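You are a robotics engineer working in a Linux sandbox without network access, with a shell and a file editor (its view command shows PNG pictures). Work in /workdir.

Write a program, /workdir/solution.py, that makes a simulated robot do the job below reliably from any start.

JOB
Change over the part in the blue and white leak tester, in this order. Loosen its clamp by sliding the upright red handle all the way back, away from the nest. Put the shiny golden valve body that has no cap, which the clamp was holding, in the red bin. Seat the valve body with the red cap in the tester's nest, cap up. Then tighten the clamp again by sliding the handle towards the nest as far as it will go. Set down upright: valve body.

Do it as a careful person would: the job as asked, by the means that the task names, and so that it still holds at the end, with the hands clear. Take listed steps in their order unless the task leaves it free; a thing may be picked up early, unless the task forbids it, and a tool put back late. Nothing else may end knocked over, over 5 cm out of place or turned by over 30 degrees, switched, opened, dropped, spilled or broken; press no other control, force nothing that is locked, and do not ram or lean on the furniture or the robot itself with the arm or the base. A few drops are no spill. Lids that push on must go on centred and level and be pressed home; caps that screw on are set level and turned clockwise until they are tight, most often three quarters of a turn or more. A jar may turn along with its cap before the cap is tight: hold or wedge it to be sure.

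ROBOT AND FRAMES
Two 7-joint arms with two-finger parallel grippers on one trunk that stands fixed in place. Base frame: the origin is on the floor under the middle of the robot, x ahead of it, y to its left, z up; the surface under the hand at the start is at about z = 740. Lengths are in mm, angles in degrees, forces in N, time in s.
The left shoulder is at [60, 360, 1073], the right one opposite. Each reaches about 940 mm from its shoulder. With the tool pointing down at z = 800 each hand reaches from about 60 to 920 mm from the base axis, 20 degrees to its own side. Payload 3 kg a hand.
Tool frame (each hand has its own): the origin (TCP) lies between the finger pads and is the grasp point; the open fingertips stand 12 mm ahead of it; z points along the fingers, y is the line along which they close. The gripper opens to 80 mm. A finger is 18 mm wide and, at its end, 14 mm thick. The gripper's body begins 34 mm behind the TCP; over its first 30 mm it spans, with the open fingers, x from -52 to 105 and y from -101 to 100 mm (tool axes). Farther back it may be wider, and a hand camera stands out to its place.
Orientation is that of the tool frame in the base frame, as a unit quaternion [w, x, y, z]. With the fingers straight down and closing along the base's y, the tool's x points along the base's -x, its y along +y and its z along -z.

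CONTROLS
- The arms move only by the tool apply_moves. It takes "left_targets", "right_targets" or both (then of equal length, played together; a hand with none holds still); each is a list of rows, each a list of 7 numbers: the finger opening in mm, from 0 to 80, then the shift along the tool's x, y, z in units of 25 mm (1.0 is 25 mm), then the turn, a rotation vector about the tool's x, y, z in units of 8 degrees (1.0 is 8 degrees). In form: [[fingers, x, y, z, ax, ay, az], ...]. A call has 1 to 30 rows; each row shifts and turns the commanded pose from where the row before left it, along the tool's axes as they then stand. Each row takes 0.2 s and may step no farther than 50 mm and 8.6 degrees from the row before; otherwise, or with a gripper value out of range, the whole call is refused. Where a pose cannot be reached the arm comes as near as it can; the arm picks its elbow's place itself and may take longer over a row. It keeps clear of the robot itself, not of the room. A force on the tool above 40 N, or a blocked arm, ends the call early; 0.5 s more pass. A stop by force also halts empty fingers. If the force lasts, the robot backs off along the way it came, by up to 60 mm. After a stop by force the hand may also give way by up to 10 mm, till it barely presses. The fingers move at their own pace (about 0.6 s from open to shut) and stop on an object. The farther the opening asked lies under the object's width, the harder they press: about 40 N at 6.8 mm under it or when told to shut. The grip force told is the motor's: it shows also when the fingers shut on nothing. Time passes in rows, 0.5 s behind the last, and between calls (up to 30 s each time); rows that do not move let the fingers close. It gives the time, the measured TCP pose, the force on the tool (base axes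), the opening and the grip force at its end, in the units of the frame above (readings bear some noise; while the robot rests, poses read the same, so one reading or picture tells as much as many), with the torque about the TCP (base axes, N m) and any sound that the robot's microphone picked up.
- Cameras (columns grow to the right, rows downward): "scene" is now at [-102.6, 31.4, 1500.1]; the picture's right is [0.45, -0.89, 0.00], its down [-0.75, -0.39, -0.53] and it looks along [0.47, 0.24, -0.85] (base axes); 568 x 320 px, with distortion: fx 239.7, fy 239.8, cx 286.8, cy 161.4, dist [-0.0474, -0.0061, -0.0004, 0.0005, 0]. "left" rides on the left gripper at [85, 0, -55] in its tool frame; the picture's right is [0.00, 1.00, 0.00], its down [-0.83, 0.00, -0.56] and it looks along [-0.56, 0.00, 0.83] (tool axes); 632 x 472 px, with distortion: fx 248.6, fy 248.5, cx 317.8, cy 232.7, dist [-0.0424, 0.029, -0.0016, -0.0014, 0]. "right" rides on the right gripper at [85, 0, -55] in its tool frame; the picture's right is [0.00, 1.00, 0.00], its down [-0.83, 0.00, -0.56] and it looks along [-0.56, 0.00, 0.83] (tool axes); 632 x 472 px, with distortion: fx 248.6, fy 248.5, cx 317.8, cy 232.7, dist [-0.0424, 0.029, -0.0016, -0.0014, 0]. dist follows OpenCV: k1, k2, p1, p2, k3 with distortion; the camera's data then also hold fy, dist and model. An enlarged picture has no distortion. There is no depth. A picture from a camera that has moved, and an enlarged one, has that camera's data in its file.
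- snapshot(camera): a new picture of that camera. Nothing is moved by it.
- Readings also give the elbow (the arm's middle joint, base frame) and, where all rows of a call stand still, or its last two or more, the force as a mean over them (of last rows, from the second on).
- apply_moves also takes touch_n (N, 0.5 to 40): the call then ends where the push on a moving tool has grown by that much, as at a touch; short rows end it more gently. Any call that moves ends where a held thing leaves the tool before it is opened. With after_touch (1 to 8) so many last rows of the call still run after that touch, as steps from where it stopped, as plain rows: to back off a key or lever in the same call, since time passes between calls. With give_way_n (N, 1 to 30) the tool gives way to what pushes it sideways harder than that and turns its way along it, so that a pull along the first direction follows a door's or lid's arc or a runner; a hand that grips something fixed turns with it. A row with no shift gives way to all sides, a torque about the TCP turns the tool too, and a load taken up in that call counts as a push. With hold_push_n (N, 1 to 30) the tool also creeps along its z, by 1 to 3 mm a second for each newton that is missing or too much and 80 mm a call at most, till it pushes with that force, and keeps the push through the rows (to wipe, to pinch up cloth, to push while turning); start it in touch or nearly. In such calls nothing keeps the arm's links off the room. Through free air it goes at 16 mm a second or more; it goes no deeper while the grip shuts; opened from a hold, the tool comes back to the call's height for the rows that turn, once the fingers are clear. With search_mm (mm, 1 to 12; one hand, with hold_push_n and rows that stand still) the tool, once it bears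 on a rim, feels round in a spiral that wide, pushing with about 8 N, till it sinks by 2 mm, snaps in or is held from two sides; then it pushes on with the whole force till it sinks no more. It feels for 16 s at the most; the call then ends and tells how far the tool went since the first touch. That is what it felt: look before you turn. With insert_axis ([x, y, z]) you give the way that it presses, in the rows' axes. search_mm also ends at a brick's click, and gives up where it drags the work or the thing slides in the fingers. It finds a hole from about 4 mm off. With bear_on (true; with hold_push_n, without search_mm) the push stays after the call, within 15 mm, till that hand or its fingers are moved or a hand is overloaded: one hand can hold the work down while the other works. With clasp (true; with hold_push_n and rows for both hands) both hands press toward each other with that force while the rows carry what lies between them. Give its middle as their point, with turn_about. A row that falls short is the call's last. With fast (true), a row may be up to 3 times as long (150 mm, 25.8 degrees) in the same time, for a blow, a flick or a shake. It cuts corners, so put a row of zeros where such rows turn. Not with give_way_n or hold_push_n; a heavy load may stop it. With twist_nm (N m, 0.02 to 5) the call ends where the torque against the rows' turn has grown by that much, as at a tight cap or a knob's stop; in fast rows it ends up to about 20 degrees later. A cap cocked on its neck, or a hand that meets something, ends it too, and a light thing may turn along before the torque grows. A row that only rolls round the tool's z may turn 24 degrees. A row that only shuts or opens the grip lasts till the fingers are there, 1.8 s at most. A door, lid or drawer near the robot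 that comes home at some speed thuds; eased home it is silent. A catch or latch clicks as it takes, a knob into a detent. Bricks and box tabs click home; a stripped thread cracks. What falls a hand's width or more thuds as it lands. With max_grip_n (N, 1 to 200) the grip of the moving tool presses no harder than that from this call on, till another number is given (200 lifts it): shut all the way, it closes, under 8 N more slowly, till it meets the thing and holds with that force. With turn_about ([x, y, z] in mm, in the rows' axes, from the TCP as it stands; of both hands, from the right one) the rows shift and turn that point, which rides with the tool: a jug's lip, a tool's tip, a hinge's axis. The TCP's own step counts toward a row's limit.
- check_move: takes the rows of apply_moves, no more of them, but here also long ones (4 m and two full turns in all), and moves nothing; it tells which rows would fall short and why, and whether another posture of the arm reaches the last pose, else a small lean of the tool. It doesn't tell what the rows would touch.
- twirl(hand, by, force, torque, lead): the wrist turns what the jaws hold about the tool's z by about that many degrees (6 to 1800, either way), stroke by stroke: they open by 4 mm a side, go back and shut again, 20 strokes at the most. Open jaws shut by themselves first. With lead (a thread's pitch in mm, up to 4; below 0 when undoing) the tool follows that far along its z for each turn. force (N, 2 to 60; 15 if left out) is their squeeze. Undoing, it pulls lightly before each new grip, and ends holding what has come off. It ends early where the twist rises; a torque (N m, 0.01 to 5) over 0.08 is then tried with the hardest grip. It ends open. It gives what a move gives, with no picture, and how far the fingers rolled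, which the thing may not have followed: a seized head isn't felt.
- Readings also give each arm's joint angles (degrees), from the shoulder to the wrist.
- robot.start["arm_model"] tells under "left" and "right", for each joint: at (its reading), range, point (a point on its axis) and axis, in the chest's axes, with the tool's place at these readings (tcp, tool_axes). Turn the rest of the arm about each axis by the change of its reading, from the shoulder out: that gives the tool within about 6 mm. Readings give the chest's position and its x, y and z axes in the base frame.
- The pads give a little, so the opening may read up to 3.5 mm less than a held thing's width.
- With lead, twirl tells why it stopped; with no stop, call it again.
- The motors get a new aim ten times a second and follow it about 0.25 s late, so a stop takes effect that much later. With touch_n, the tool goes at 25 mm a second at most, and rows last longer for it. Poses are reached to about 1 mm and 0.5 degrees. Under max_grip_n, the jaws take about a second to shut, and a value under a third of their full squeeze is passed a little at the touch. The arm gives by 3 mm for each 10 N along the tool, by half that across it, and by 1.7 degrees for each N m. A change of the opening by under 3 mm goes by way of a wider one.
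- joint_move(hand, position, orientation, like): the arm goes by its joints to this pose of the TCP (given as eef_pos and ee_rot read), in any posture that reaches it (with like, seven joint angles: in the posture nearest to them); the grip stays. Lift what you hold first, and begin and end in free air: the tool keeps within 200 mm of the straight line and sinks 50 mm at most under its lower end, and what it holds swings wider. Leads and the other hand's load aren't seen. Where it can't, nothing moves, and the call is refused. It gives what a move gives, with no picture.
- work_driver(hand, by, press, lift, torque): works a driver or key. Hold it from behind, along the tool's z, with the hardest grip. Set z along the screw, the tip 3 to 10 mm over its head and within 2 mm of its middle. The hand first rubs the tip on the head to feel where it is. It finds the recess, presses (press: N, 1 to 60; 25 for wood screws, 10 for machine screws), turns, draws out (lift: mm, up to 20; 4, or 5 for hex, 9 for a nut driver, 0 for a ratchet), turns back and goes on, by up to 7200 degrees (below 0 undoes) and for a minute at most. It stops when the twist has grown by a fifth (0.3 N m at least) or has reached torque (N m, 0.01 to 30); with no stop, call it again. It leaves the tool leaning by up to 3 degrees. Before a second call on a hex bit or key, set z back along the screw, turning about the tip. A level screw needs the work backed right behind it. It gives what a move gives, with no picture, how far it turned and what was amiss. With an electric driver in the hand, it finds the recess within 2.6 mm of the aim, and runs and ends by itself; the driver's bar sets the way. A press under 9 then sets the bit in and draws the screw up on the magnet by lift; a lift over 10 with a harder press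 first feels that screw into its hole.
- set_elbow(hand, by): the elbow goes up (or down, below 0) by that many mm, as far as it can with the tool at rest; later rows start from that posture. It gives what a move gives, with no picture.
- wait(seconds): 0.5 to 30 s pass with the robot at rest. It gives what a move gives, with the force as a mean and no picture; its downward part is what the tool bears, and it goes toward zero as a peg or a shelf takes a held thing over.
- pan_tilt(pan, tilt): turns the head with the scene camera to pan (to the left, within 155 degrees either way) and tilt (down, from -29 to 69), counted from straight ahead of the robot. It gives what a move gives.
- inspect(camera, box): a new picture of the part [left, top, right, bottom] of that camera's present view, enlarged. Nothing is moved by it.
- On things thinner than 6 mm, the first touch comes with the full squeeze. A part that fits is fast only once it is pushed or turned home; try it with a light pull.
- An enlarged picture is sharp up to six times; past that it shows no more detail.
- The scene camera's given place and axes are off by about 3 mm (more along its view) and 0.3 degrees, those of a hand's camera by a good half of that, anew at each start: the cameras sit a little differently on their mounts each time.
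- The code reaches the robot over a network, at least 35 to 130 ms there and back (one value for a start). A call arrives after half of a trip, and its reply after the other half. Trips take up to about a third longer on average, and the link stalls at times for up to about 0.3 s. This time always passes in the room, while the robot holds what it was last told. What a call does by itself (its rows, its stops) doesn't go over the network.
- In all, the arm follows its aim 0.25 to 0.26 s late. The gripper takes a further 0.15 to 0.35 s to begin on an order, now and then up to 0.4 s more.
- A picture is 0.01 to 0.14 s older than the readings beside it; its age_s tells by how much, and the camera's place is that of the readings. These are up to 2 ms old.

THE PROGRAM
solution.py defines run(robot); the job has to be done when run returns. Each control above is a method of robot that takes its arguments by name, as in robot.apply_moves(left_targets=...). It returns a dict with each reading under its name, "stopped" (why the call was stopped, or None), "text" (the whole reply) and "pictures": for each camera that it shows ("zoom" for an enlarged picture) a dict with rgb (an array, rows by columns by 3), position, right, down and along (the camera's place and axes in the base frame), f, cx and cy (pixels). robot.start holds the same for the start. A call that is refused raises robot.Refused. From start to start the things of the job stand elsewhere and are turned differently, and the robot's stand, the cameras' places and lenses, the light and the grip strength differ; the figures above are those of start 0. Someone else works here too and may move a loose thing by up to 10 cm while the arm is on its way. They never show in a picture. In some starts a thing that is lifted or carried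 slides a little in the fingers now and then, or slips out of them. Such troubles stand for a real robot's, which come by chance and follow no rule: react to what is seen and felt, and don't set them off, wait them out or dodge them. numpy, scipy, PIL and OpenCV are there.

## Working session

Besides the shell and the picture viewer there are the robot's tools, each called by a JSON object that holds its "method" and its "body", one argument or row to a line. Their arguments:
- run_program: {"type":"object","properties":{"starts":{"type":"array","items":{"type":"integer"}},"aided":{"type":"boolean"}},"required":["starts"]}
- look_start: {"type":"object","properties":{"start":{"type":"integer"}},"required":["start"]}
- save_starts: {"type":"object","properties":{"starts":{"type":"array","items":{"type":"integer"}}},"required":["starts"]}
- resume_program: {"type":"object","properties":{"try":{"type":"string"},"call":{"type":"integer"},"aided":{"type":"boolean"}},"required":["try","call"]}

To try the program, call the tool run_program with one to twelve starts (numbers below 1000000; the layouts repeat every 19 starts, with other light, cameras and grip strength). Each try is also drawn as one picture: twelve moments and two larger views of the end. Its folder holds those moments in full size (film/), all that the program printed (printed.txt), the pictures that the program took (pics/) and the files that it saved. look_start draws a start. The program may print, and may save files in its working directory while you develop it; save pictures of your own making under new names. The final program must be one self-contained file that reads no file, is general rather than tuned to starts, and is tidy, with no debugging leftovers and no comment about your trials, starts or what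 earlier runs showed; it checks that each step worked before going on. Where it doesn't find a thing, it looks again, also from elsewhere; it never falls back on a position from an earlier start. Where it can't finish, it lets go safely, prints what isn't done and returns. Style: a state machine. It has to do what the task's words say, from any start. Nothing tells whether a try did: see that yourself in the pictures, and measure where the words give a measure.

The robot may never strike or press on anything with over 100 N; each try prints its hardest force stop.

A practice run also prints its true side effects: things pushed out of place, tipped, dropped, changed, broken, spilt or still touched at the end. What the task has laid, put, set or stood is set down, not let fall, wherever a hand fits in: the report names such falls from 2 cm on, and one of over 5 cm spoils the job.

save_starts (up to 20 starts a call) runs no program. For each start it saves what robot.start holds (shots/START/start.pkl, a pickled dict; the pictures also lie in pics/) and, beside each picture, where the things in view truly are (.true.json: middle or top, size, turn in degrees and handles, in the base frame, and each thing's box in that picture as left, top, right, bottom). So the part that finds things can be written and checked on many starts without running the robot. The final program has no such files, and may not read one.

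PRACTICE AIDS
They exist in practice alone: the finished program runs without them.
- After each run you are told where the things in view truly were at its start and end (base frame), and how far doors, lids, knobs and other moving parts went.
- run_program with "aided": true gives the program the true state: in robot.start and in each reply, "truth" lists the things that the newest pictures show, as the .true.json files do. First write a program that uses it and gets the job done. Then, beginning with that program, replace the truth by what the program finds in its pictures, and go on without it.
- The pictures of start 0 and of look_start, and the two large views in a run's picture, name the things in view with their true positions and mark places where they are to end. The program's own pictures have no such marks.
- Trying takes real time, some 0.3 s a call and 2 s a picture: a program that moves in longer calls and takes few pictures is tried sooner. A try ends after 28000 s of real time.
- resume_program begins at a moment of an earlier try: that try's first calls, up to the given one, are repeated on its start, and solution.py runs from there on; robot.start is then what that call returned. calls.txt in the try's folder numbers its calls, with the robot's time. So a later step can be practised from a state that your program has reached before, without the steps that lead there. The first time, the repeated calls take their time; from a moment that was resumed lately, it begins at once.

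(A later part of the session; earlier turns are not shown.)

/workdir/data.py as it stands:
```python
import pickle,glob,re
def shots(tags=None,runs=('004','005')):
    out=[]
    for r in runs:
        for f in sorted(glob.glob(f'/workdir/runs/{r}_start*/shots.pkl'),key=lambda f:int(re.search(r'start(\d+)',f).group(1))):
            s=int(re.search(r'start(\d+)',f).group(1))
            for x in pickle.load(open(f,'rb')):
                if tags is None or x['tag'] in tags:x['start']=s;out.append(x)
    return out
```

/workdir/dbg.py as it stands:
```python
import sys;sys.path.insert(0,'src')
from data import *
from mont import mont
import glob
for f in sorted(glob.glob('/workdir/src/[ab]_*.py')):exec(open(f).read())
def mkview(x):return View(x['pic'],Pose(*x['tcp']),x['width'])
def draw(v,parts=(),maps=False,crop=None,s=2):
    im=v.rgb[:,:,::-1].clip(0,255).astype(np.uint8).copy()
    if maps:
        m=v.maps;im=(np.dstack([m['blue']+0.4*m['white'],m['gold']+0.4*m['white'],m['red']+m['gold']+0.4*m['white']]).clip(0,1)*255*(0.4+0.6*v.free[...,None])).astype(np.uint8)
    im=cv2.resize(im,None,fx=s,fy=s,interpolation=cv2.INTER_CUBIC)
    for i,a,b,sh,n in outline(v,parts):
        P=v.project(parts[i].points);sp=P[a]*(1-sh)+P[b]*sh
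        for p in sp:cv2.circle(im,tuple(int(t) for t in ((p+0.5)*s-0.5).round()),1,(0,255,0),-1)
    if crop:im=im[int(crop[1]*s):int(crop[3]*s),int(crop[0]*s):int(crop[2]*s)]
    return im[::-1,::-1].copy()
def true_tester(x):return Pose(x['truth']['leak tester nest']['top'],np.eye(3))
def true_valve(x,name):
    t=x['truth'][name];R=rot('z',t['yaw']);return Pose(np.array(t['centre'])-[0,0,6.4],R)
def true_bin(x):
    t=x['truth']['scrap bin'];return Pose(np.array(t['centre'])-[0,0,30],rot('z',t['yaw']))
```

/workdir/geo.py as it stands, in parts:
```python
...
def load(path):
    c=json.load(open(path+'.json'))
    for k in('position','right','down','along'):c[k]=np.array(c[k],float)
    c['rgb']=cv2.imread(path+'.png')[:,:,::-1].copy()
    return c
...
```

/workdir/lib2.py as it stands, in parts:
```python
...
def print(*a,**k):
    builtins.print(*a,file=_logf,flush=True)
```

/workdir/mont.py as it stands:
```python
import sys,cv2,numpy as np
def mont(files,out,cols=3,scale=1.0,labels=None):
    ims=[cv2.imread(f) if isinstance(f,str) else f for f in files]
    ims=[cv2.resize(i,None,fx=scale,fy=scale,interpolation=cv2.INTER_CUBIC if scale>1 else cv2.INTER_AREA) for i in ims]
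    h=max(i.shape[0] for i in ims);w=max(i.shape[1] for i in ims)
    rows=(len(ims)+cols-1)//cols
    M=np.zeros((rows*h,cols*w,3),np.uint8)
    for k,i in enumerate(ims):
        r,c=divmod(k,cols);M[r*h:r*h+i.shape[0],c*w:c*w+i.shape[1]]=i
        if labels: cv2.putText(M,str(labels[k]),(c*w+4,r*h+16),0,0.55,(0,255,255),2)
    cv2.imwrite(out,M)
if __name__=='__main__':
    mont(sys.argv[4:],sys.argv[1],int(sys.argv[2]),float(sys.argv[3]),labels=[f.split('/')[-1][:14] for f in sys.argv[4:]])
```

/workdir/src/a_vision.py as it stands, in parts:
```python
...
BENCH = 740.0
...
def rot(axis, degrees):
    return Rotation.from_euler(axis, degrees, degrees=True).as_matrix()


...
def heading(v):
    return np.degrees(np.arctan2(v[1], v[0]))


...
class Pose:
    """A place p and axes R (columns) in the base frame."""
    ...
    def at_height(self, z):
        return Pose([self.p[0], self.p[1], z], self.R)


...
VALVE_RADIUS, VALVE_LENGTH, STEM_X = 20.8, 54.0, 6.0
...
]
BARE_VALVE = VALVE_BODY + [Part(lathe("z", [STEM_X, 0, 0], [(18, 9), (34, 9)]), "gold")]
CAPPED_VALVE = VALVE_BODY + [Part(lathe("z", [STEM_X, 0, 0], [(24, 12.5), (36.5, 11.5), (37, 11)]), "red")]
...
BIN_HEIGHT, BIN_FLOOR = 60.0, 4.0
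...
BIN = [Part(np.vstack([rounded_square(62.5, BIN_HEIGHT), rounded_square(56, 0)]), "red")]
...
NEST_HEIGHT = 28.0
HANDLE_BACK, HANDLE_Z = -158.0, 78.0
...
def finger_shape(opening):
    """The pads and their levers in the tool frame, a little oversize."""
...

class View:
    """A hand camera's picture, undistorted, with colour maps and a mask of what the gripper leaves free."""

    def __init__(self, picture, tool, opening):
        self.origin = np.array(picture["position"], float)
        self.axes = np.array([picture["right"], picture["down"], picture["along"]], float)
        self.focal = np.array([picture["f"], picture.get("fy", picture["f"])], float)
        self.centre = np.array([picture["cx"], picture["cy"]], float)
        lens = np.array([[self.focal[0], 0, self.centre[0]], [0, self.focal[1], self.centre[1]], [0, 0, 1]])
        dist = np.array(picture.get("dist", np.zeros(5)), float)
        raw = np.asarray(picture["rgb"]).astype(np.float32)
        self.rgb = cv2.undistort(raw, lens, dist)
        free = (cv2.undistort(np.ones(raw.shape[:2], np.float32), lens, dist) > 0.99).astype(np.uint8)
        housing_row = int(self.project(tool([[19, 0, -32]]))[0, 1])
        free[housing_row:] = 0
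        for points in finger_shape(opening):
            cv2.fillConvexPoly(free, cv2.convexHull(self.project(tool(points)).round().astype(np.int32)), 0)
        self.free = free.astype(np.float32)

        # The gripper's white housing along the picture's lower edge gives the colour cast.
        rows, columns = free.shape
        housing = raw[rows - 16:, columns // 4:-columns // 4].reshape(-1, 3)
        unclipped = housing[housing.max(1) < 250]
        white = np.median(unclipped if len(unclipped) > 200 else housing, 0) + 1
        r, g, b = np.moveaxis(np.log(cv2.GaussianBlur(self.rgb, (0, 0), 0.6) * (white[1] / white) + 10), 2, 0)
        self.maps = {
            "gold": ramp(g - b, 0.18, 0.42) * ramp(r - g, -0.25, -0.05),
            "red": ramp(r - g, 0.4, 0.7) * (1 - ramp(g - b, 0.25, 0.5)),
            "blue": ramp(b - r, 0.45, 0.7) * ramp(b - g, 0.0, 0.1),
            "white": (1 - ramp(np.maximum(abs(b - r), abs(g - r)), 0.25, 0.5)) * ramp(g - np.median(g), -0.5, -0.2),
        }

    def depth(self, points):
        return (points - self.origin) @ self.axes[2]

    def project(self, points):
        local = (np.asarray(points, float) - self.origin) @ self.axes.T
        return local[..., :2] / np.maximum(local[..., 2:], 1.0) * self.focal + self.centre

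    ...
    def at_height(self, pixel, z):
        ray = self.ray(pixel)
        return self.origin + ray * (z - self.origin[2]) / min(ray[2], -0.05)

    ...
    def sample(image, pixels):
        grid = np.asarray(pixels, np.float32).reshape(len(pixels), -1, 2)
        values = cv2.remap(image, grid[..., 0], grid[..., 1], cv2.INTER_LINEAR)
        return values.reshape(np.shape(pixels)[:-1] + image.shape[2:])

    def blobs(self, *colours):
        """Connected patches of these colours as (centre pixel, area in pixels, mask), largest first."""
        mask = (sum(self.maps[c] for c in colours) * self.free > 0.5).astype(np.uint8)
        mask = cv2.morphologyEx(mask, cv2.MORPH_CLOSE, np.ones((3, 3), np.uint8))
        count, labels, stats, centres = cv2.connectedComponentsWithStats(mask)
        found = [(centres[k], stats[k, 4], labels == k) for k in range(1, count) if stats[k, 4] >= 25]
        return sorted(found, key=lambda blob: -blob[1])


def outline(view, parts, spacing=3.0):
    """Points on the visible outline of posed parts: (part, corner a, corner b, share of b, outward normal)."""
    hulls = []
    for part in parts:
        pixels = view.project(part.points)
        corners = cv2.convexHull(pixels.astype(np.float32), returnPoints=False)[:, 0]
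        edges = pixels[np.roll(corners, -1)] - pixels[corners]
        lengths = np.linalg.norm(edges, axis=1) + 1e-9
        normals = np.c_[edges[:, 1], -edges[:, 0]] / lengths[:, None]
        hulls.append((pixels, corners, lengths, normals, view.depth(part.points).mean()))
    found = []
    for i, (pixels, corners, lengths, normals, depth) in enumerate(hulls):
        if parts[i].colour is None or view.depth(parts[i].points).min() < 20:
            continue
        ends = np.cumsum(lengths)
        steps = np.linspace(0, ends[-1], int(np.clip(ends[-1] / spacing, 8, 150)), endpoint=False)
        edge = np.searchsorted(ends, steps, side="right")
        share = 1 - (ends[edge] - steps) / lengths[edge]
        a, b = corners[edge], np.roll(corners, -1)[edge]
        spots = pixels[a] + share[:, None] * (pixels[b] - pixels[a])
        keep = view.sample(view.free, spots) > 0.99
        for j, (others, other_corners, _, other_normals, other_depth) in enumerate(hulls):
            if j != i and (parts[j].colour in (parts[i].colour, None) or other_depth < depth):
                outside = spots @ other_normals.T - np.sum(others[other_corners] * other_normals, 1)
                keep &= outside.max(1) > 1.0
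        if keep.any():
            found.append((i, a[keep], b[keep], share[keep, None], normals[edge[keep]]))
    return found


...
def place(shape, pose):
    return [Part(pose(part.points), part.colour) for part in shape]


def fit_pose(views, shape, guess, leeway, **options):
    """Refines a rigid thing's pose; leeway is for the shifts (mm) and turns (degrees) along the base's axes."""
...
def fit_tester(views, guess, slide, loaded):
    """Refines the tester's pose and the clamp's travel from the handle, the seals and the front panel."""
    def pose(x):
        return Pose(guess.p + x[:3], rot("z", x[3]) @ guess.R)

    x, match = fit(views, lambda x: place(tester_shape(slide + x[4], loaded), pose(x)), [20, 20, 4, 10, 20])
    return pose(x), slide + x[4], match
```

View /workdir/v/a.png

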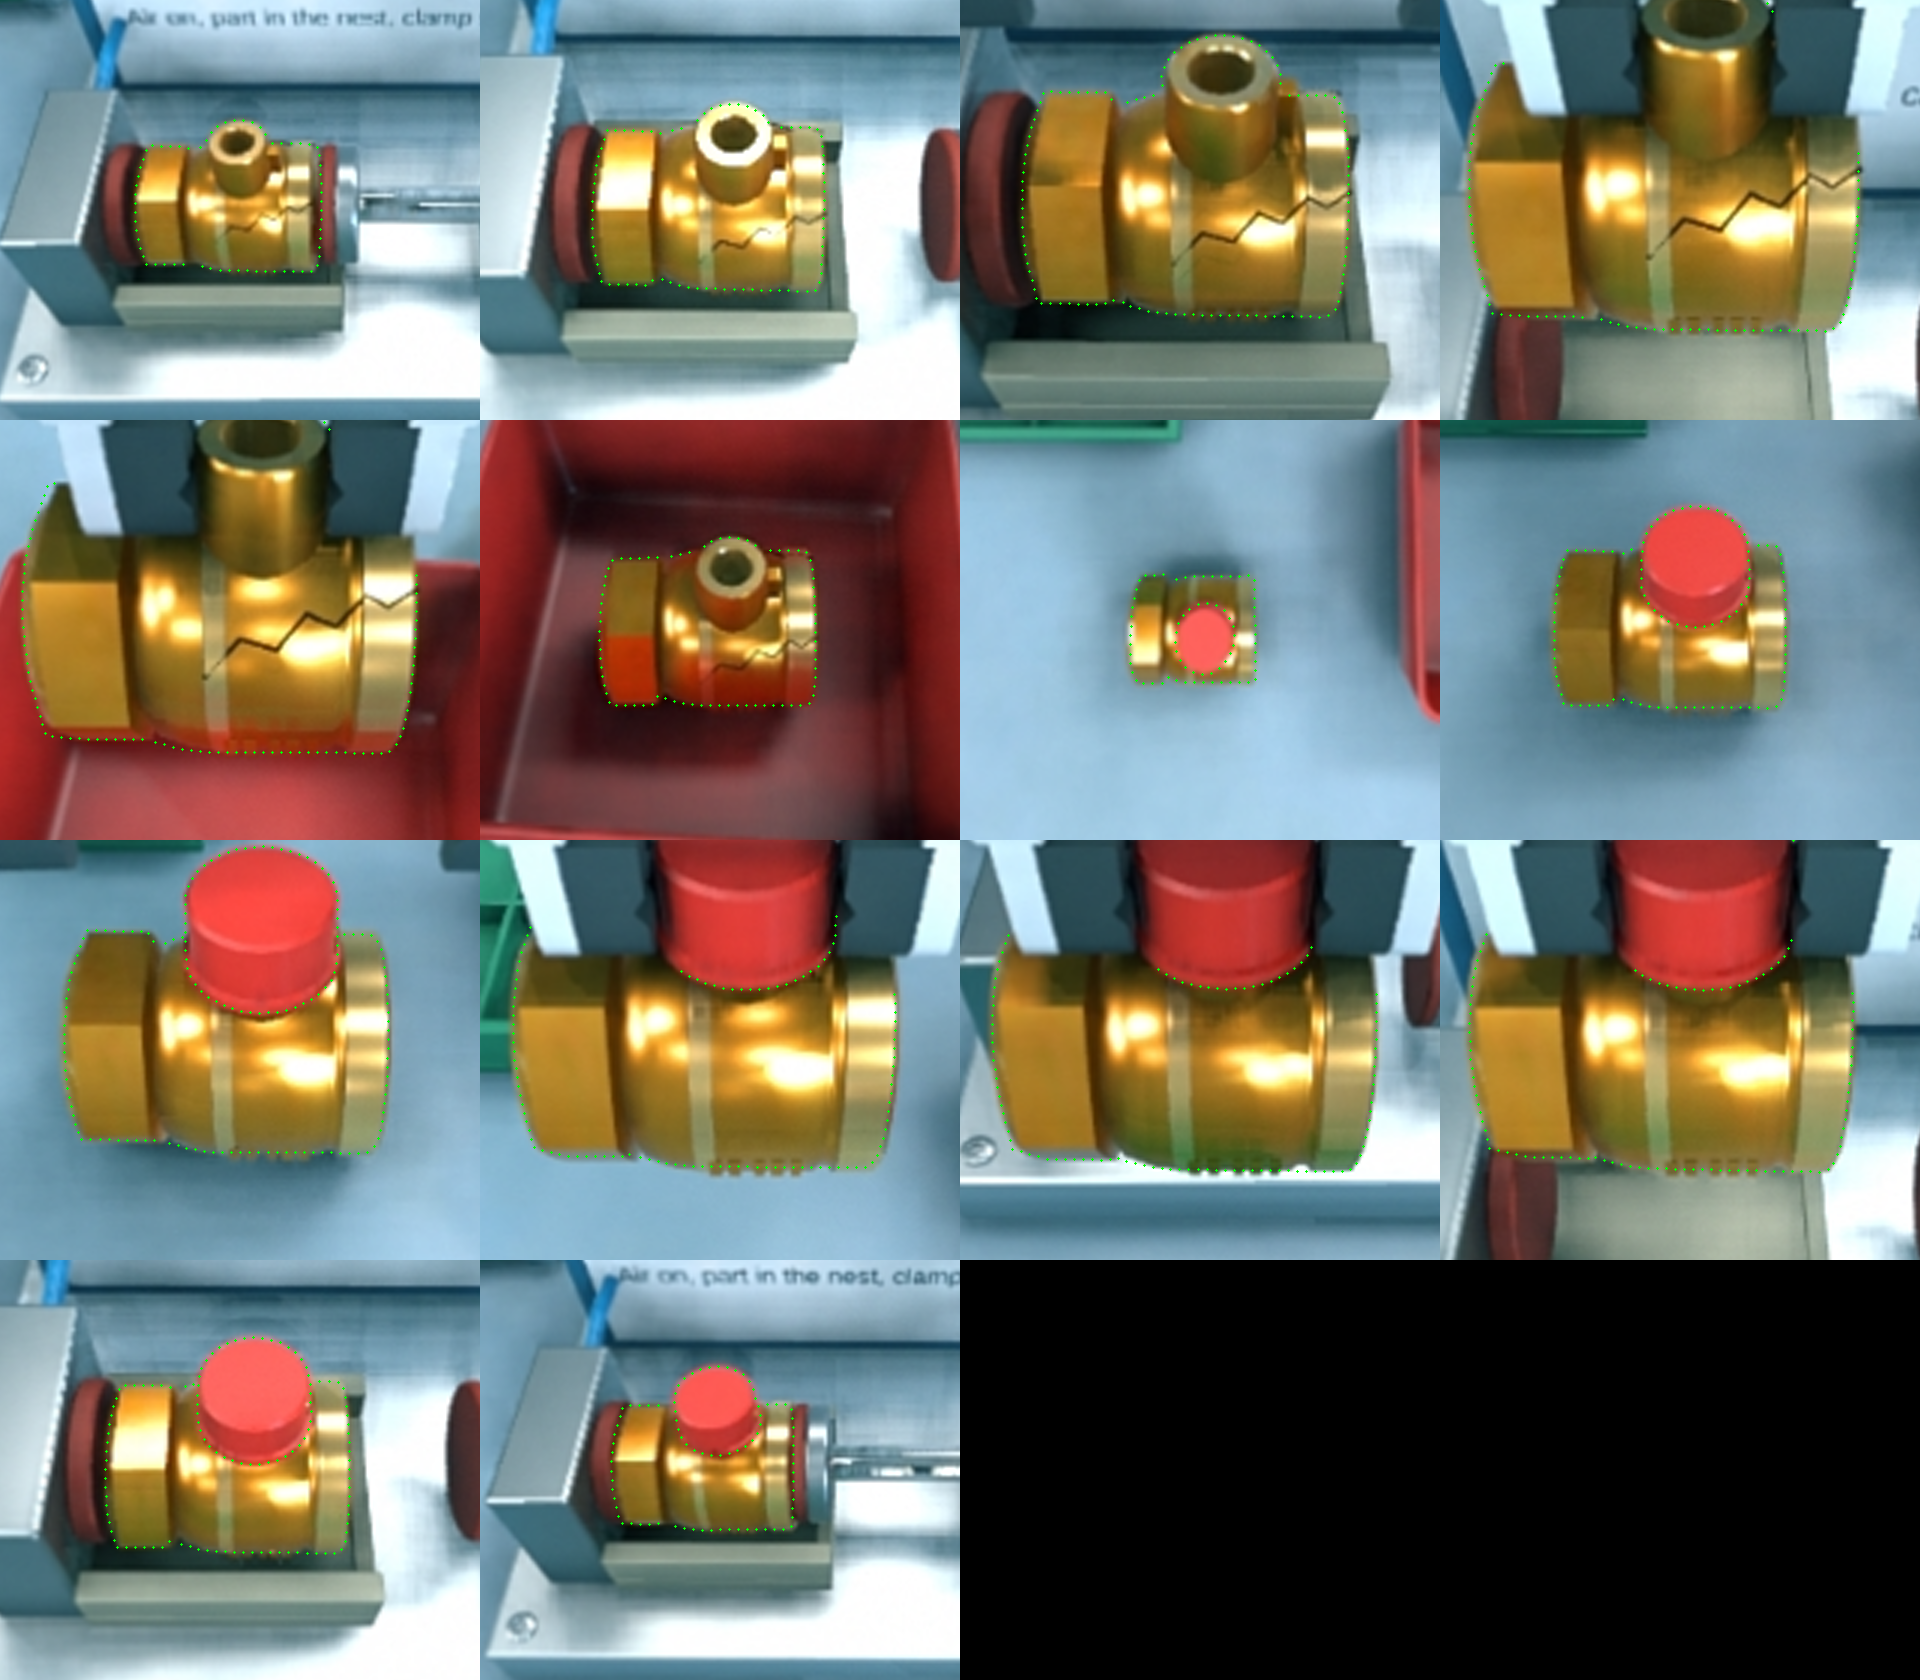

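```bash
cd /workdir && sed -i 's/\[(18, 9), (34, 9)\]/[(18, 9), (32.7, 9), (33.5, 8.2)]/' src/a_vision.py && cat > t8.py <<'EOF'
exec(open('dbg.py').read())
import json
np.set_printoptions(precision=1,suppress=True,linewidth=200)
for st in range(19):
    T={}
    for f in glob.glob(f'shots/{st}/pics/*.true.json'):
        j=json.load(open(f))
        for t in (j if isinstance(j,list) else j.get('things',j)):T[t['name']]=t
    b=np.array(T['scrap bin']['centre']);n=np.array(T['leak tester nest']['top']);c=np.array(T['capped valve body']['centre']) if 'capped valve body' in T else n*0
    s=pickle.load(open(f'shots/{st}/start.pkl','rb'))
    print(st,n[:2],'bin',b[:2],T['scrap bin']['yaw'],'L %.0f R %.0f'%(np.linalg.norm(b[:2]-[60,360]),np.linalg.norm(b[:2]-[60,-360])),'to capped %.0f'%np.linalg.norm(b[:2]-c[:2]),s['left_eef_pos'],s['right_eef_pos'],s['chest position'])
S=shots(['over bin','in bin'])
ims=[]
for s in S:
    v=mkview(s);T=true_bin(s)
    if s['start'] in(0,3,5,7,18,2):ims.append(draw(v,place(BIN,T),s=0.75))
mont(ims,'v/a.png',4)
EOF
python t8.py
```

```text
0 [790. 185.] bin [522. -14.] 132.0 L 594 R 577 to capped 161 [517.0, 246.9, 1023.8] [590.2, -232.9, 1095.7] [-0.0, -0.2, 1073.1]
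1 [740. 135.] bin [396. -59.] 19.0 L 537 R 451 to capped 139 [535.3, 273.1, 1032.9] [497.0, -182.1, 1063.0] [-0.0, -0.1, 1073.0]
2 [740. 135.] bin [346. -51.] 13.0 L 501 R 421 to capped 142 [593.3, 215.2, 1013.2] [595.4, -232.4, 1065.9] [0.0, -0.1, 1073.0]
3 [740.  85.] bin [607. -76.] 37.0 L 700 R 616 to capped 233 [581.7, 185.8, 1084.9] [655.5, -239.6, 1068.6] [-0.1, 0.1, 1073.0]
4 [740. 135.] bin [ 363. -240.] 114.0 L 672 R 326 to capped 322 [631.8, 223.5, 1085.2] [604.8, -269.5, 1108.5] [0.0, -0.2, 1073.1]
5 [740. 135.] bin [432. -77.] 86.0 L 574 R 467 to capped 160 [531.3, 213.7, 1074.3] [660.5, -216.8, 1063.4] [0.1, 0.0, 1072.9]
6 [740. 135.] bin [334. -53.] -155.0 L 496 R 411 to capped 148 [499.8, 274.1, 1052.0] [490.8, -202.6, 1032.7] [-0.1, -0.1, 1072.9]
7 [740.  85.] bin [ 358. -101.] 146.0 L 549 R 395 to capped 138 [635.3, 214.3, 1079.2] [603.8, -272.1, 1032.0] [-0.2, -0.1, 1073.1]
8 [790. 135.] bin [652. -77.] 151.0 L 736 R 656 to capped 256 [519.5, 285.1, 1056.0] [488.7, -170.4, 1113.0] [0.1, -0.0, 1073.0]
9 [740. 185.] bin [364. -79.] -115.0 L 534 R 414 to capped 212 [461.3, 230.3, 1076.2] [645.7, -170.4, 1052.2] [-0.1, -0.1, 1072.9]
10 [740. 185.] bin [500. -23.] 97.0 L 583 R 554 to capped 183 [476.4, 322.9, 1019.4] [657.8, -211.2, 1077.6] [-0.0, 0.1, 1073.0]
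11 [740.  85.] bin [ 637. -143.] -90.0 L 765 R 616 to capped 293 [666.4, 210.3, 1115.4] [588.8, -302.5, 1083.1] [-0.1, -0.0, 1073.0]
12 [740.  85.] bin [ 316. -217.] 101.0 L 631 R 293 to capped 261 [646.0, 224.9, 1110.2] [493.3, -237.5, 1047.6] [-0.0, -0.0, 1073.1]
13 [740.  85.] bin [ 300. -119.] -160.0 L 536 R 340 to capped 179 [579.8, 156.8, 1025.6] [529.3, -240.4, 1114.9] [-0.0, -0.1, 1073.0]
14 [740. 135.] bin [524. -37.] 9.0 L 611 R 565 to capped 170 [547.0, 240.4, 1035.2] [523.0, -233.4, 1104.7] [0.2, 0.2, 1073.0]
15 [740. 185.] bin [326.  -8.] 98.0 L 454 R 441 to capped 157 [552.4, 318.0, 1113.2] [623.7, -234.6, 1120.7] [0.0, -0.0, 1073.0]
16 [790.  85.] bin [ 376. -178.] -171.0 L 624 R 365 to capped 221 [559.4, 144.1, 1112.4] [456.6, -279.3, 1059.5] [0.1, -0.2, 1073.0]
17 [740. 135.] bin [403. -81.] -123.0 L 559 R 442 to capped 161 [637.5, 231.8, 1015.2] [533.8, -254.7, 1079.3] [-0.1, -0.1, 1072.9]
18 [740.  85.] bin [ 678. -151.] -90.0 L 802 R 652 to capped 332 [654.8, 233.4, 1104.7] [553.1, -202.5, 1078.1] [-0.1, -0.0, 1072.9]
```

View /workdir/v/a.png

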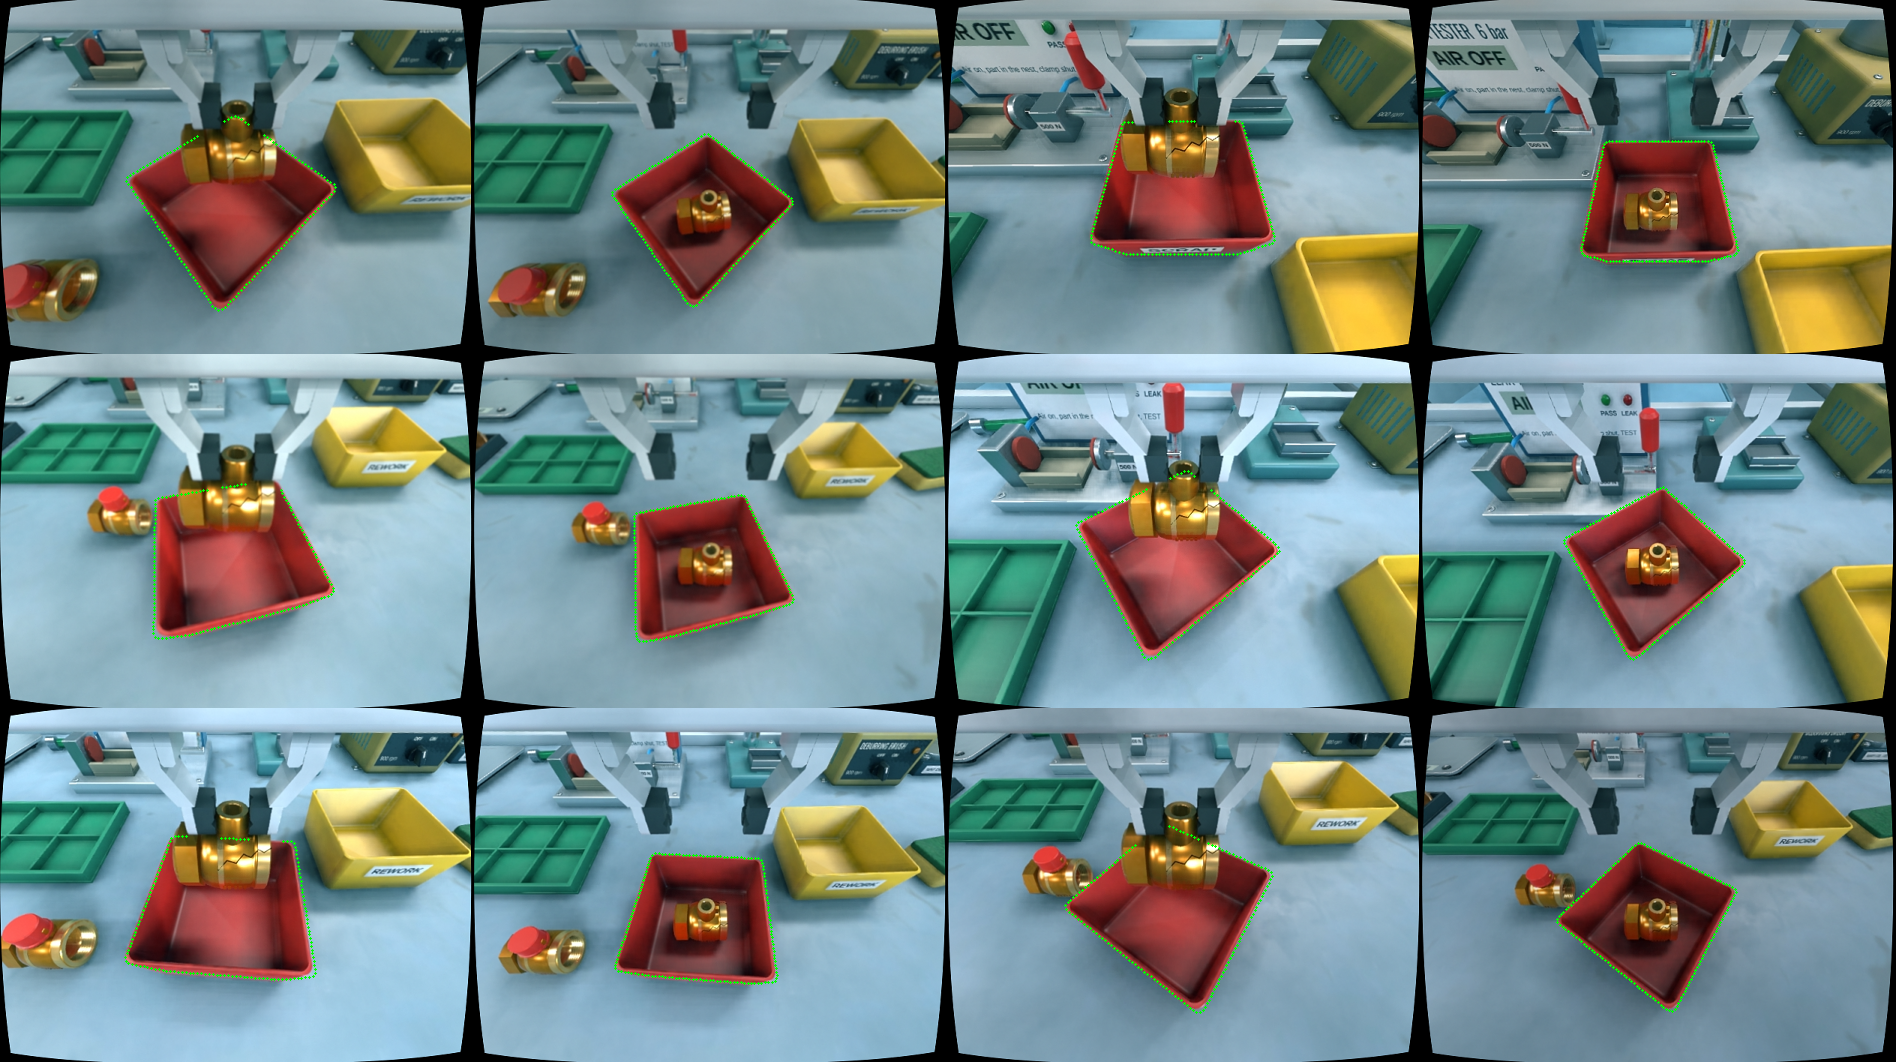

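```bash
cd /workdir && cat > t9.py <<'EOF'
exec(open('dbg.py').read())
np.set_printoptions(precision=2,suppress=True,linewidth=200)
for s in shots(['survey']):
    v=mkview(s);T=true_tester(s)
    raw=s['pic']['rgb'].astype(float);h=raw[-16:,158:-158].reshape(-1,3);w=np.median(h,0)
    out=[]
    for c,a,m in v.blobs('gold'):
        p=v.at_height(c,765);q=p-T.p
        if a<250 or a>4000:continue
        L=np.log(v.rgb[m]*(w[1]/w)+10)
        kind='blank' if q[1]>220 else 'capped' if abs(q[0]+340)<30 and abs(q[1]+55)<30 else 'old' if np.hypot(q[0],q[1])<50 else None
        if kind:out.append('%s gb %.2f rg %.2f'%(kind,np.median(L[:,1]-L[:,2]),np.median(L[:,0]-L[:,1])))
    print(s['start'],' | '.join(sorted(out)[-4:]))
import pickle
j=pickle.load(open('shots/0/start.pkl','rb'))
print(j['arm_model']['left'])
EOF
python t9.py
```

```text
0 blank gb 0.41 rg 0.30 | blank gb 0.42 rg 0.30 | capped gb 0.60 rg 0.33 | old gb 0.74 rg 0.34
16 blank gb 0.40 rg 0.30 | blank gb 0.40 rg 0.30 | capped gb 0.69 rg 0.33 | old gb 0.80 rg 0.32
18 blank gb 0.40 rg 0.31 | blank gb 0.40 rg 0.32 | capped gb 0.65 rg 0.30 | old gb 0.82 rg 0.33
2 blank gb 0.38 rg 0.31 | blank gb 0.39 rg 0.30 | capped gb 0.56 rg 0.30 | old gb 0.68 rg 0.34
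3 blank gb 0.40 rg 0.30 | blank gb 0.40 rg 0.30 | capped gb 0.61 rg 0.31 | old gb 0.80 rg 0.33
4 blank gb 0.39 rg 0.30 | blank gb 0.39 rg 0.30 | capped gb 0.60 rg 0.30 | old gb 0.73 rg 0.33
5 blank gb 0.35 rg 0.31 | blank gb 0.40 rg 0.30 | capped gb 0.62 rg 0.28 | old gb 0.74 rg 0.33
6 blank gb 0.39 rg 0.29 | blank gb 0.40 rg 0.29 | capped gb 0.65 rg 0.28 | old gb 0.80 rg 0.33
7 blank gb 0.39 rg 0.31 | blank gb 0.39 rg 0.32 | capped gb 0.62 rg 0.29 | old gb 0.74 rg 0.33
8 blank gb 0.38 rg 0.31 | blank gb 0.38 rg 0.31 | capped gb 0.64 rg 0.36 | old gb 0.76 rg 0.35
9 blank gb 0.38 rg 0.16 | blank gb 0.47 rg 0.22 | capped gb 0.64 rg 0.25 | old gb 0.67 rg 0.24
{'at': [8.19, -9.81, 5.59, 137.15, 1.2, 52.62, 12.95], 'range': [[-164.0, 164.0], [-99.0, 99.0], [-164.0, 164.0], [6.0, 174.0], [-164.0, 164.0], [-33.0, 179.0], [-209.0, 119.0]], 'point': [[60.0, 360.0, 0.0], [60.0, 360.0, 0.0], [6.7, 367.7, 311.4], [85.6, 348.2, 325.4], [431.4, 266.8, 157.8], [431.4, 266.8, 157.8], [517.2, 247.1, 50.8]], 'axis': [[0.0, 0.0, -1.0], [0.1424, 0.9898, 0.0], [0.1687, -0.0243, -0.9854], [0.2367, 0.9715, 0.0166], [-0.7744, 0.1783, 0.607], [0.2244, 0.9745, 0.0], [-0.0001, 0.0, 1.0]], 'slides': [False, False, False, False, False, False, False], 'tcp': [517.2, 247.1, -49.2], 'tool_axes': [[-1.0, 0.0002, -0.0001], [0.0002, 1.0, 0.0], [0.0001, 0.0, -1.0]]}
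```

```bash
cd /workdir && python - <<'EOF'
s=open('src/a_vision.py').read()
s=s.replace('''        for points in finger_shape(opening):
            cv2.fillConvexPoly(free, cv2.convexHull(self.project(tool(points)).round().astype(np.int32)), 0)
        self.free = free.astype(np.float32)
''','''        self.free = free.astype(np.float32)
        for points in finger_shape(opening):
            self.hide(tool(points))
''')
s=s.replace('''        self.maps = {
''','''        self.yellowness = g - b
        self.maps = {
''')
s=s.replace('''    def depth(self, points):''','''    def hide(self, points):
        cv2.fillConvexPoly(self.free, cv2.convexHull(self.project(points).round().astype(np.int32)), 0)

    def depth(self, points):''')
a=s.index("    def blobs(self");b=s.index("def outline(")
s=s[:a]+'''    def patches(self, colour, z, smallest, largest):
        """Patches of a colour whose area, if they lie at height z, is within these limits (mm2)."""
        mask = (self.maps[colour] * self.free > 0.5).astype(np.uint8)
        mask = cv2.morphologyEx(mask, cv2.MORPH_CLOSE, np.ones((3, 3), np.uint8))
        count, labels, stats, centres = cv2.connectedComponentsWithStats(mask)
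        found = []
        for k in range(1, count):
            ray, spot = self.ray(centres[k]), self.at_height(centres[k], z)
            area = stats[k, 4] * (self.depth(spot) / self.focal[0]) ** 2 * (ray @ self.axes[2])
            if stats[k, 4] >= 25 and smallest <= area <= largest:
                found.append(Patch(spot, ray, np.median(self.yellowness[labels == k])))
        return found


'''+s[b:]
s=s.replace('''class View:''','''Patch = namedtuple("Patch", "spot ray yellowness")


class View:''')
open('src/a_vision.py','w').write(s)
EOF
cat > src/b_find.py <<'EOF'


# ---------------------------------------------------------------- finding things

SHINY = 0.48  # polished brass is yellower than this, cast blanks are not
RESTING_ROLLS = (0, 37, 60, 107)  # turns about the bore at which a valve lies still
COARSE = (22, 16, 10, 7, 5, 3, 3)


def find_tester(view):
    """The tester's pose and clamp travel, from a red handle at the right distance from a golden body."""
    nest_z = BENCH + NEST_HEIGHT
    fits = []
    for handle in view.patches("red", nest_z + HANDLE_Z, 350, 1800):
        for body in view.patches("gold", nest_z + VALVE_RADIUS, 1000, 3500):
            towards = (body.spot - handle.spot)[:2]
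            slide = -HANDLE_BACK - np.linalg.norm(towards)
            if -15 < slide < 50:
                guess = Pose([*body.spot[:2], nest_z], rot("z", heading(towards) - 90))
                fits.append(fit_tester([view], guess, slide, True))
    pose, slide, match = max(fits, key=lambda found: found[2], default=(None, None, 0))
    return (pose, slide) if match > 0.6 else None


def find_bin(view):
    fits = []
    for patch in view.patches("red", BENCH + 0.7 * BIN_HEIGHT, 4000, 30000):
        for yaw in (0, 22, 45, 68):
            guess = Pose([*patch.spot[:2], BENCH], rot("z", yaw))
            pose, _ = fit_pose([view], BIN, guess, [40, 40, 1, 0.1, 0.1, 30], reaches=(40, 30, 22, 16))
            pose, match = fit_pose([view], BIN, pose.at_height(BENCH), [20, 20, 2, 0.1, 0.1, 20])
            fits.append((pose, match * min(1.0, in_sight(view, place(BIN, pose)) / 0.65)))
    pose, match = max(fits, key=lambda found: found[1], default=(None, 0))
    return pose if match > 0.7 else None


def in_sight(view, parts):
    """The share of the parts' outline that is neither hidden by the hand nor outside the picture."""
    corners = cv2.convexHull(view.project(np.vstack([part.points for part in parts])).astype(np.float32))[:, 0]
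    closed = np.vstack([corners, corners[:1]])
    run = np.r_[0, np.cumsum(np.linalg.norm(np.diff(closed, axis=0), axis=1))]
    steps = np.linspace(0, run[-1], 100)
    return view.sample(view.free, np.c_[np.interp(steps, run, closed[:, 0]), np.interp(steps, run, closed[:, 1])]).mean()


def resemblance(view, shape, poses, size=64):
    """For poses of a valve at about one place: how well each one's colours cover those in the picture."""
    scale = size / 96 * view.depth(poses[0].p) / view.focal[0]
    corner = view.project(poses[0].p) - size / 2 / scale
    grid = corner + np.dstack(np.meshgrid(np.arange(size), np.arange(size))) / scale
    free = view.sample(view.free, grid)
    gold, red = (view.sample(view.maps[colour], grid) * free for colour in ("gold", "red"))
    scores = []
    for pose in poses:
        canvas = np.zeros((size, size), np.uint8)
        for part in sorted(place(shape, pose), key=lambda part: -view.depth(part.points).mean()):
            hull = cv2.convexHull(((view.project(part.points) - corner) * scale * 8).round().astype(np.int32))
            cv2.fillConvexPoly(canvas, hull, 1 if part.colour == "gold" else 2, shift=3)
        common = gold[canvas == 1].sum() + red[canvas == 2].sum()
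        scores.append(common / (free[canvas > 0].sum() + gold[canvas != 1].sum() + 1))
    return np.array(scores)


def fit_valve(views, shape, centre):
    """The best pose of a valve that lies anyhow at this place, and a score for it."""
    lying = [rot("x", roll) for roll in {side * roll for roll in RESTING_ROLLS for side in (1, -1)}]
    poses = [Pose(centre, rot("z", yaw) @ tilt)
             for tilt in lying + [rot("y", 90), rot("y", -90)] for yaw in range(0, 360, 20)]
    ranked = np.argsort(-sum(resemblance(view, shape, poses) for view in views))
    fits = [fit_pose(views, shape, poses[k], [10, 10, 10, 15, 15, 15]) for k in ranked[:6]]
    scores = [(match + np.mean([resemblance(view, shape, [pose]) for view in views])) / 2 for pose, match in fits]
    return fits[int(np.argmax(scores))][0], max(scores)


def shiny_patches(view, near):
    """Patches that may be a polished valve body, the nearest first."""
    patches = [patch for patch in view.patches("gold", max(near[2], BENCH + VALVE_RADIUS), 700, 4500)
               if patch.yellowness > SHINY]
    return sorted(patches, key=lambda patch: np.linalg.norm(patch.spot - near))


def find_valve(first, second, shape, near):
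    """The pose of the valve of this shape that two pictures from different places show."""
    other_shape = BARE_VALVE if shape is CAPPED_VALVE else CAPPED_VALVE
    for a in shiny_patches(first, near):
        for b in shiny_patches(second, near):
            along = np.linalg.lstsq(np.c_[a.ray, -b.ray], second.origin - first.origin, rcond=None)[0]
            ends = np.array([first.origin + along[0] * a.ray, second.origin + along[1] * b.ray])
            centre = ends.mean(0)
            if np.linalg.norm(ends[0] - ends[1]) < 12 and 0 < centre[2] - BENCH < 120:
                pose, score = fit_valve([first, second], shape, centre)
                if score > max(0.65, fit_valve([first, second], other_shape, centre)[1]):
                    return pose
    return None
EOF
cat > t10.py <<'EOF'
exec(open('dbg.py').read())
import time
np.set_printoptions(precision=1,suppress=True,linewidth=200)
S=shots()
for st in sorted({s['start'] for s in S}):
    D={s['tag']:s for s in S if s['start']==st}
    s=D['survey'];t=time.time();r=find_tester(mkview(s))
    print(st,'tester',None if r is None else (r[0].p-true_tester(s).p,round(r[1],1)),'%.2f'%(time.time()-t),end=' ')
    for tag in('survey','over bin','in bin'):
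        if tag not in D:continue
        s=D[tag];v=mkview(s)
        if tag=='over bin':v.hide(np.vstack([p.points for p in place(BARE_VALVE,true_valve(s,'cracked valve body'))]))
        t=time.time();b=find_bin(v);T=true_bin(s)
        print('|',tag,None if b is None else (b.p-T.p,round((heading(b.R[:,0])-heading(T.R[:,0])+45)%90-45,1)),'%.2f'%(time.time()-t),end=' ')
    print()
    for a,b,name in(('survey','over capped valve body','capped'),('survey','over cracked valve body','cracked'),('end','in bin','cracked'),('end','released','capped')):
        if a not in D:continue
        s=D[b];T=true_valve(s,name+' valve body');t=time.time()
        P=find_valve(mkview(D[a]),mkview(s),BARE_VALVE if name=='cracked' else CAPPED_VALVE,T.p+[20,20,0])
        print('   ',b[:9],None if P is None else (P.p-T.p,Rotation.from_matrix(P.R@T.R.T).as_rotvec(degrees=True)),'%.2f'%(time.time()-t),end='')
    print()
EOF
python t10.py | sed 's/array//g; s/np.float64//g'
```

```text
0 tester (([-2. , -1.7, -0.5]), (26.9)) 0.11 | survey (([-1.6,  0.1, -2.1]), (-0.0)) 0.08 | over bin (([-0.4, -0.9, -1.8]), (-0.3)) 0.05 | in bin (([-0.4, -1.1, -2.2]), (-0.2)) 0.08 
    over capp (([ 0.1, -0.8, -1.1]), ([ 0.6, -0.5,  0.7])) 0.52    over crac (([-0.2, -0.9, -1.1]), ([-0.2,  0.8, -0.8])) 0.48    in bin None 0.06    released (([-0.3, -0.8, -1.1]), ([ 0.8,  1.8, -0.1])) 0.52
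2 tester (([-0.7, -1.4,  1.6]), (26.5)) 0.07 | survey (([-1.5, -0.1, -1.1]), (-0.2)) 0.06 | over bin (([ 0.1, -1.4, -0.9]), (-0.0)) 0.08 | in bin (([-0.1, -1.1, -0.6]), (-0.0)) 0.08 
    over capp (([ 1.6, -1. ,  0.6]), ([ 0.3, -1.2,  0.6])) 0.51    over crac (([ 1.1, -1.2, -0.4]), ([ 0.6, -0. , -0.3])) 0.53    in bin None 0.06    released (([-0.1, -0.7,  1.2]), ([1.5, 1.6, 0.6])) 0.52
3 tester (([-1.4, -0.3, -1.1]), (27.1)) 0.07 | survey (([ 0.3, -0.8, -3.3]), (-0.5)) 0.07 | over bin (([ 0.1, -0.7, -1.8]), (-0.5)) 0.08 | in bin (([ 0.2, -0.3, -1.8]), (-0.4)) 0.08 
    over capp (([ 0.2, -0.3,  0.4]), ([-0.5, -1.1, -0.3])) 0.52    over crac (([ 0.6, -0.4, -1.4]), ([-0.9, -6.3, -1.1])) 0.51    in bin (([ 0. , -0.5, -0.3]), ([-2. , -0.4,  0.2])) 0.54    released (([-0.9,  1.4,  1.1]), ([3. , 1. , 2.3])) 0.52
4 tester (([-0.6,  2.3, -3.4]), (26.7)) 0.06 | survey None 0.06 | over bin (([ 0.4,  1.5, -5.3]), (-0.0)) 0.08 | in bin (([ 0.6,  1.3, -4.2]), (0.0)) 0.08 
    over capp (([ 1.8,  2. , -3.3]), ([-0.3, -1.4, -0.6])) 0.51    over crac (([ 1.8,  2. , -4.9]), ([  0.2, 110.2,  -0.6])) 0.50    in bin None 0.06    released (([ 1.6,  2.1, -3.8]), ([1.2, 0.5, 0.3])) 0.48
5 tester (([-0.6,  1.9,  0.2]), (26.7)) 0.07 | survey (([ 0.2,  0.8, -3.4]), (0.4)) 0.07 | over bin (([-0. ,  1.8, -0.4]), (0.3)) 0.08 | in bin (([-0.4,  1.3, -0.6]), (0.3)) 0.05 
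    over capp (([0.8, 1.5, 0.4]), ([-0.2, -1.1, -0.5])) 0.41    over crac (([ 1. ,  1.8, -0.9]), ([  1.4, 118.5,   0.8])) 0.46    in bin None 0.06    released (([0.1, 2.1, 0.6]), ([ 0.5,  1.5, -0.2])) 0.45
6 tester (([-1.4, -0.9,  1.8]), (26.7)) 0.06 | survey None 0.06 | over bin (([-3. , -0.5,  0.6]), (0.3)) 0.08 | in bin (([-2.7, -0.2,  0.6]), (0.3)) 0.08 
    over capp (([-1.2,  0.2,  1.5]), ([ 0.1, -0.9,  0. ])) 0.53    over crac (([-1.3,  0.2,  0.9]), ([ 0.1, -0.3, -0.7])) 0.55    in bin None 0.05    released (([-2. ,  0.9,  2.5]), ([ 0.7,  0. , -0.4])) 0.48
7 tester (([-1.5,  1. ,  0.1]), (27.1)) 0.07 | survey (([-1.1, -0.9, -2.2]), (0.6)) 0.06 | over bin (([ 0.4,  1.1, -1. ]), (0.2)) 0.08 | in bin (([ 0.2,  0.7, -1.1]), (0.2)) 0.08 
    over capp (([0.5, 0.5, 0.9]), ([-0.4, -1. , -0.3])) 0.51    over crac (([ 0.8,  1. , -1. ]), ([ -0.1, 108.5,   0.1])) 0.51    in bin None 0.06    released (([-1.4,  3.2,  3. ]), ([4.5, 0.1, 3.8])) 0.52
8 tester (([-1.7, -2.8, -0.1]), (27.2)) 0.09 | survey (([ 0.5, -3.5, -3. ]), (-0.1)) 0.07 | over bin (([-1. , -2. ,  0.2]), (-0.1)) 0.08 | in bin (([-0.9, -2.1, -0.8]), (-0.1)) 0.08 
    over capp (([-0.2, -2.2, -0. ]), ([-0.1, -0.5, -0.3])) 0.53    over crac (([-0.5, -1.8, -1.1]), ([-0.2,  0.9, -0.3])) 0.77    in bin (([-0.6, -2.2,  1.3]), ([-1.5, -0.8, -0.1])) 0.53    released (([-1. , -1.4,  1. ]), ([0.8, 0.1, 0.4])) 0.54
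9 tester (([ 0.2, -0.7, -1.9]), (26.7)) 0.11 | survey None 0.12 Traceback (most recent call last):
  File "/workdir/t10.py", line 18, in <module>
    s=D[b];T=true_valve(s,name+' valve body');t=time.time()
      ~^^^
KeyError: 'over capped valve body'
```

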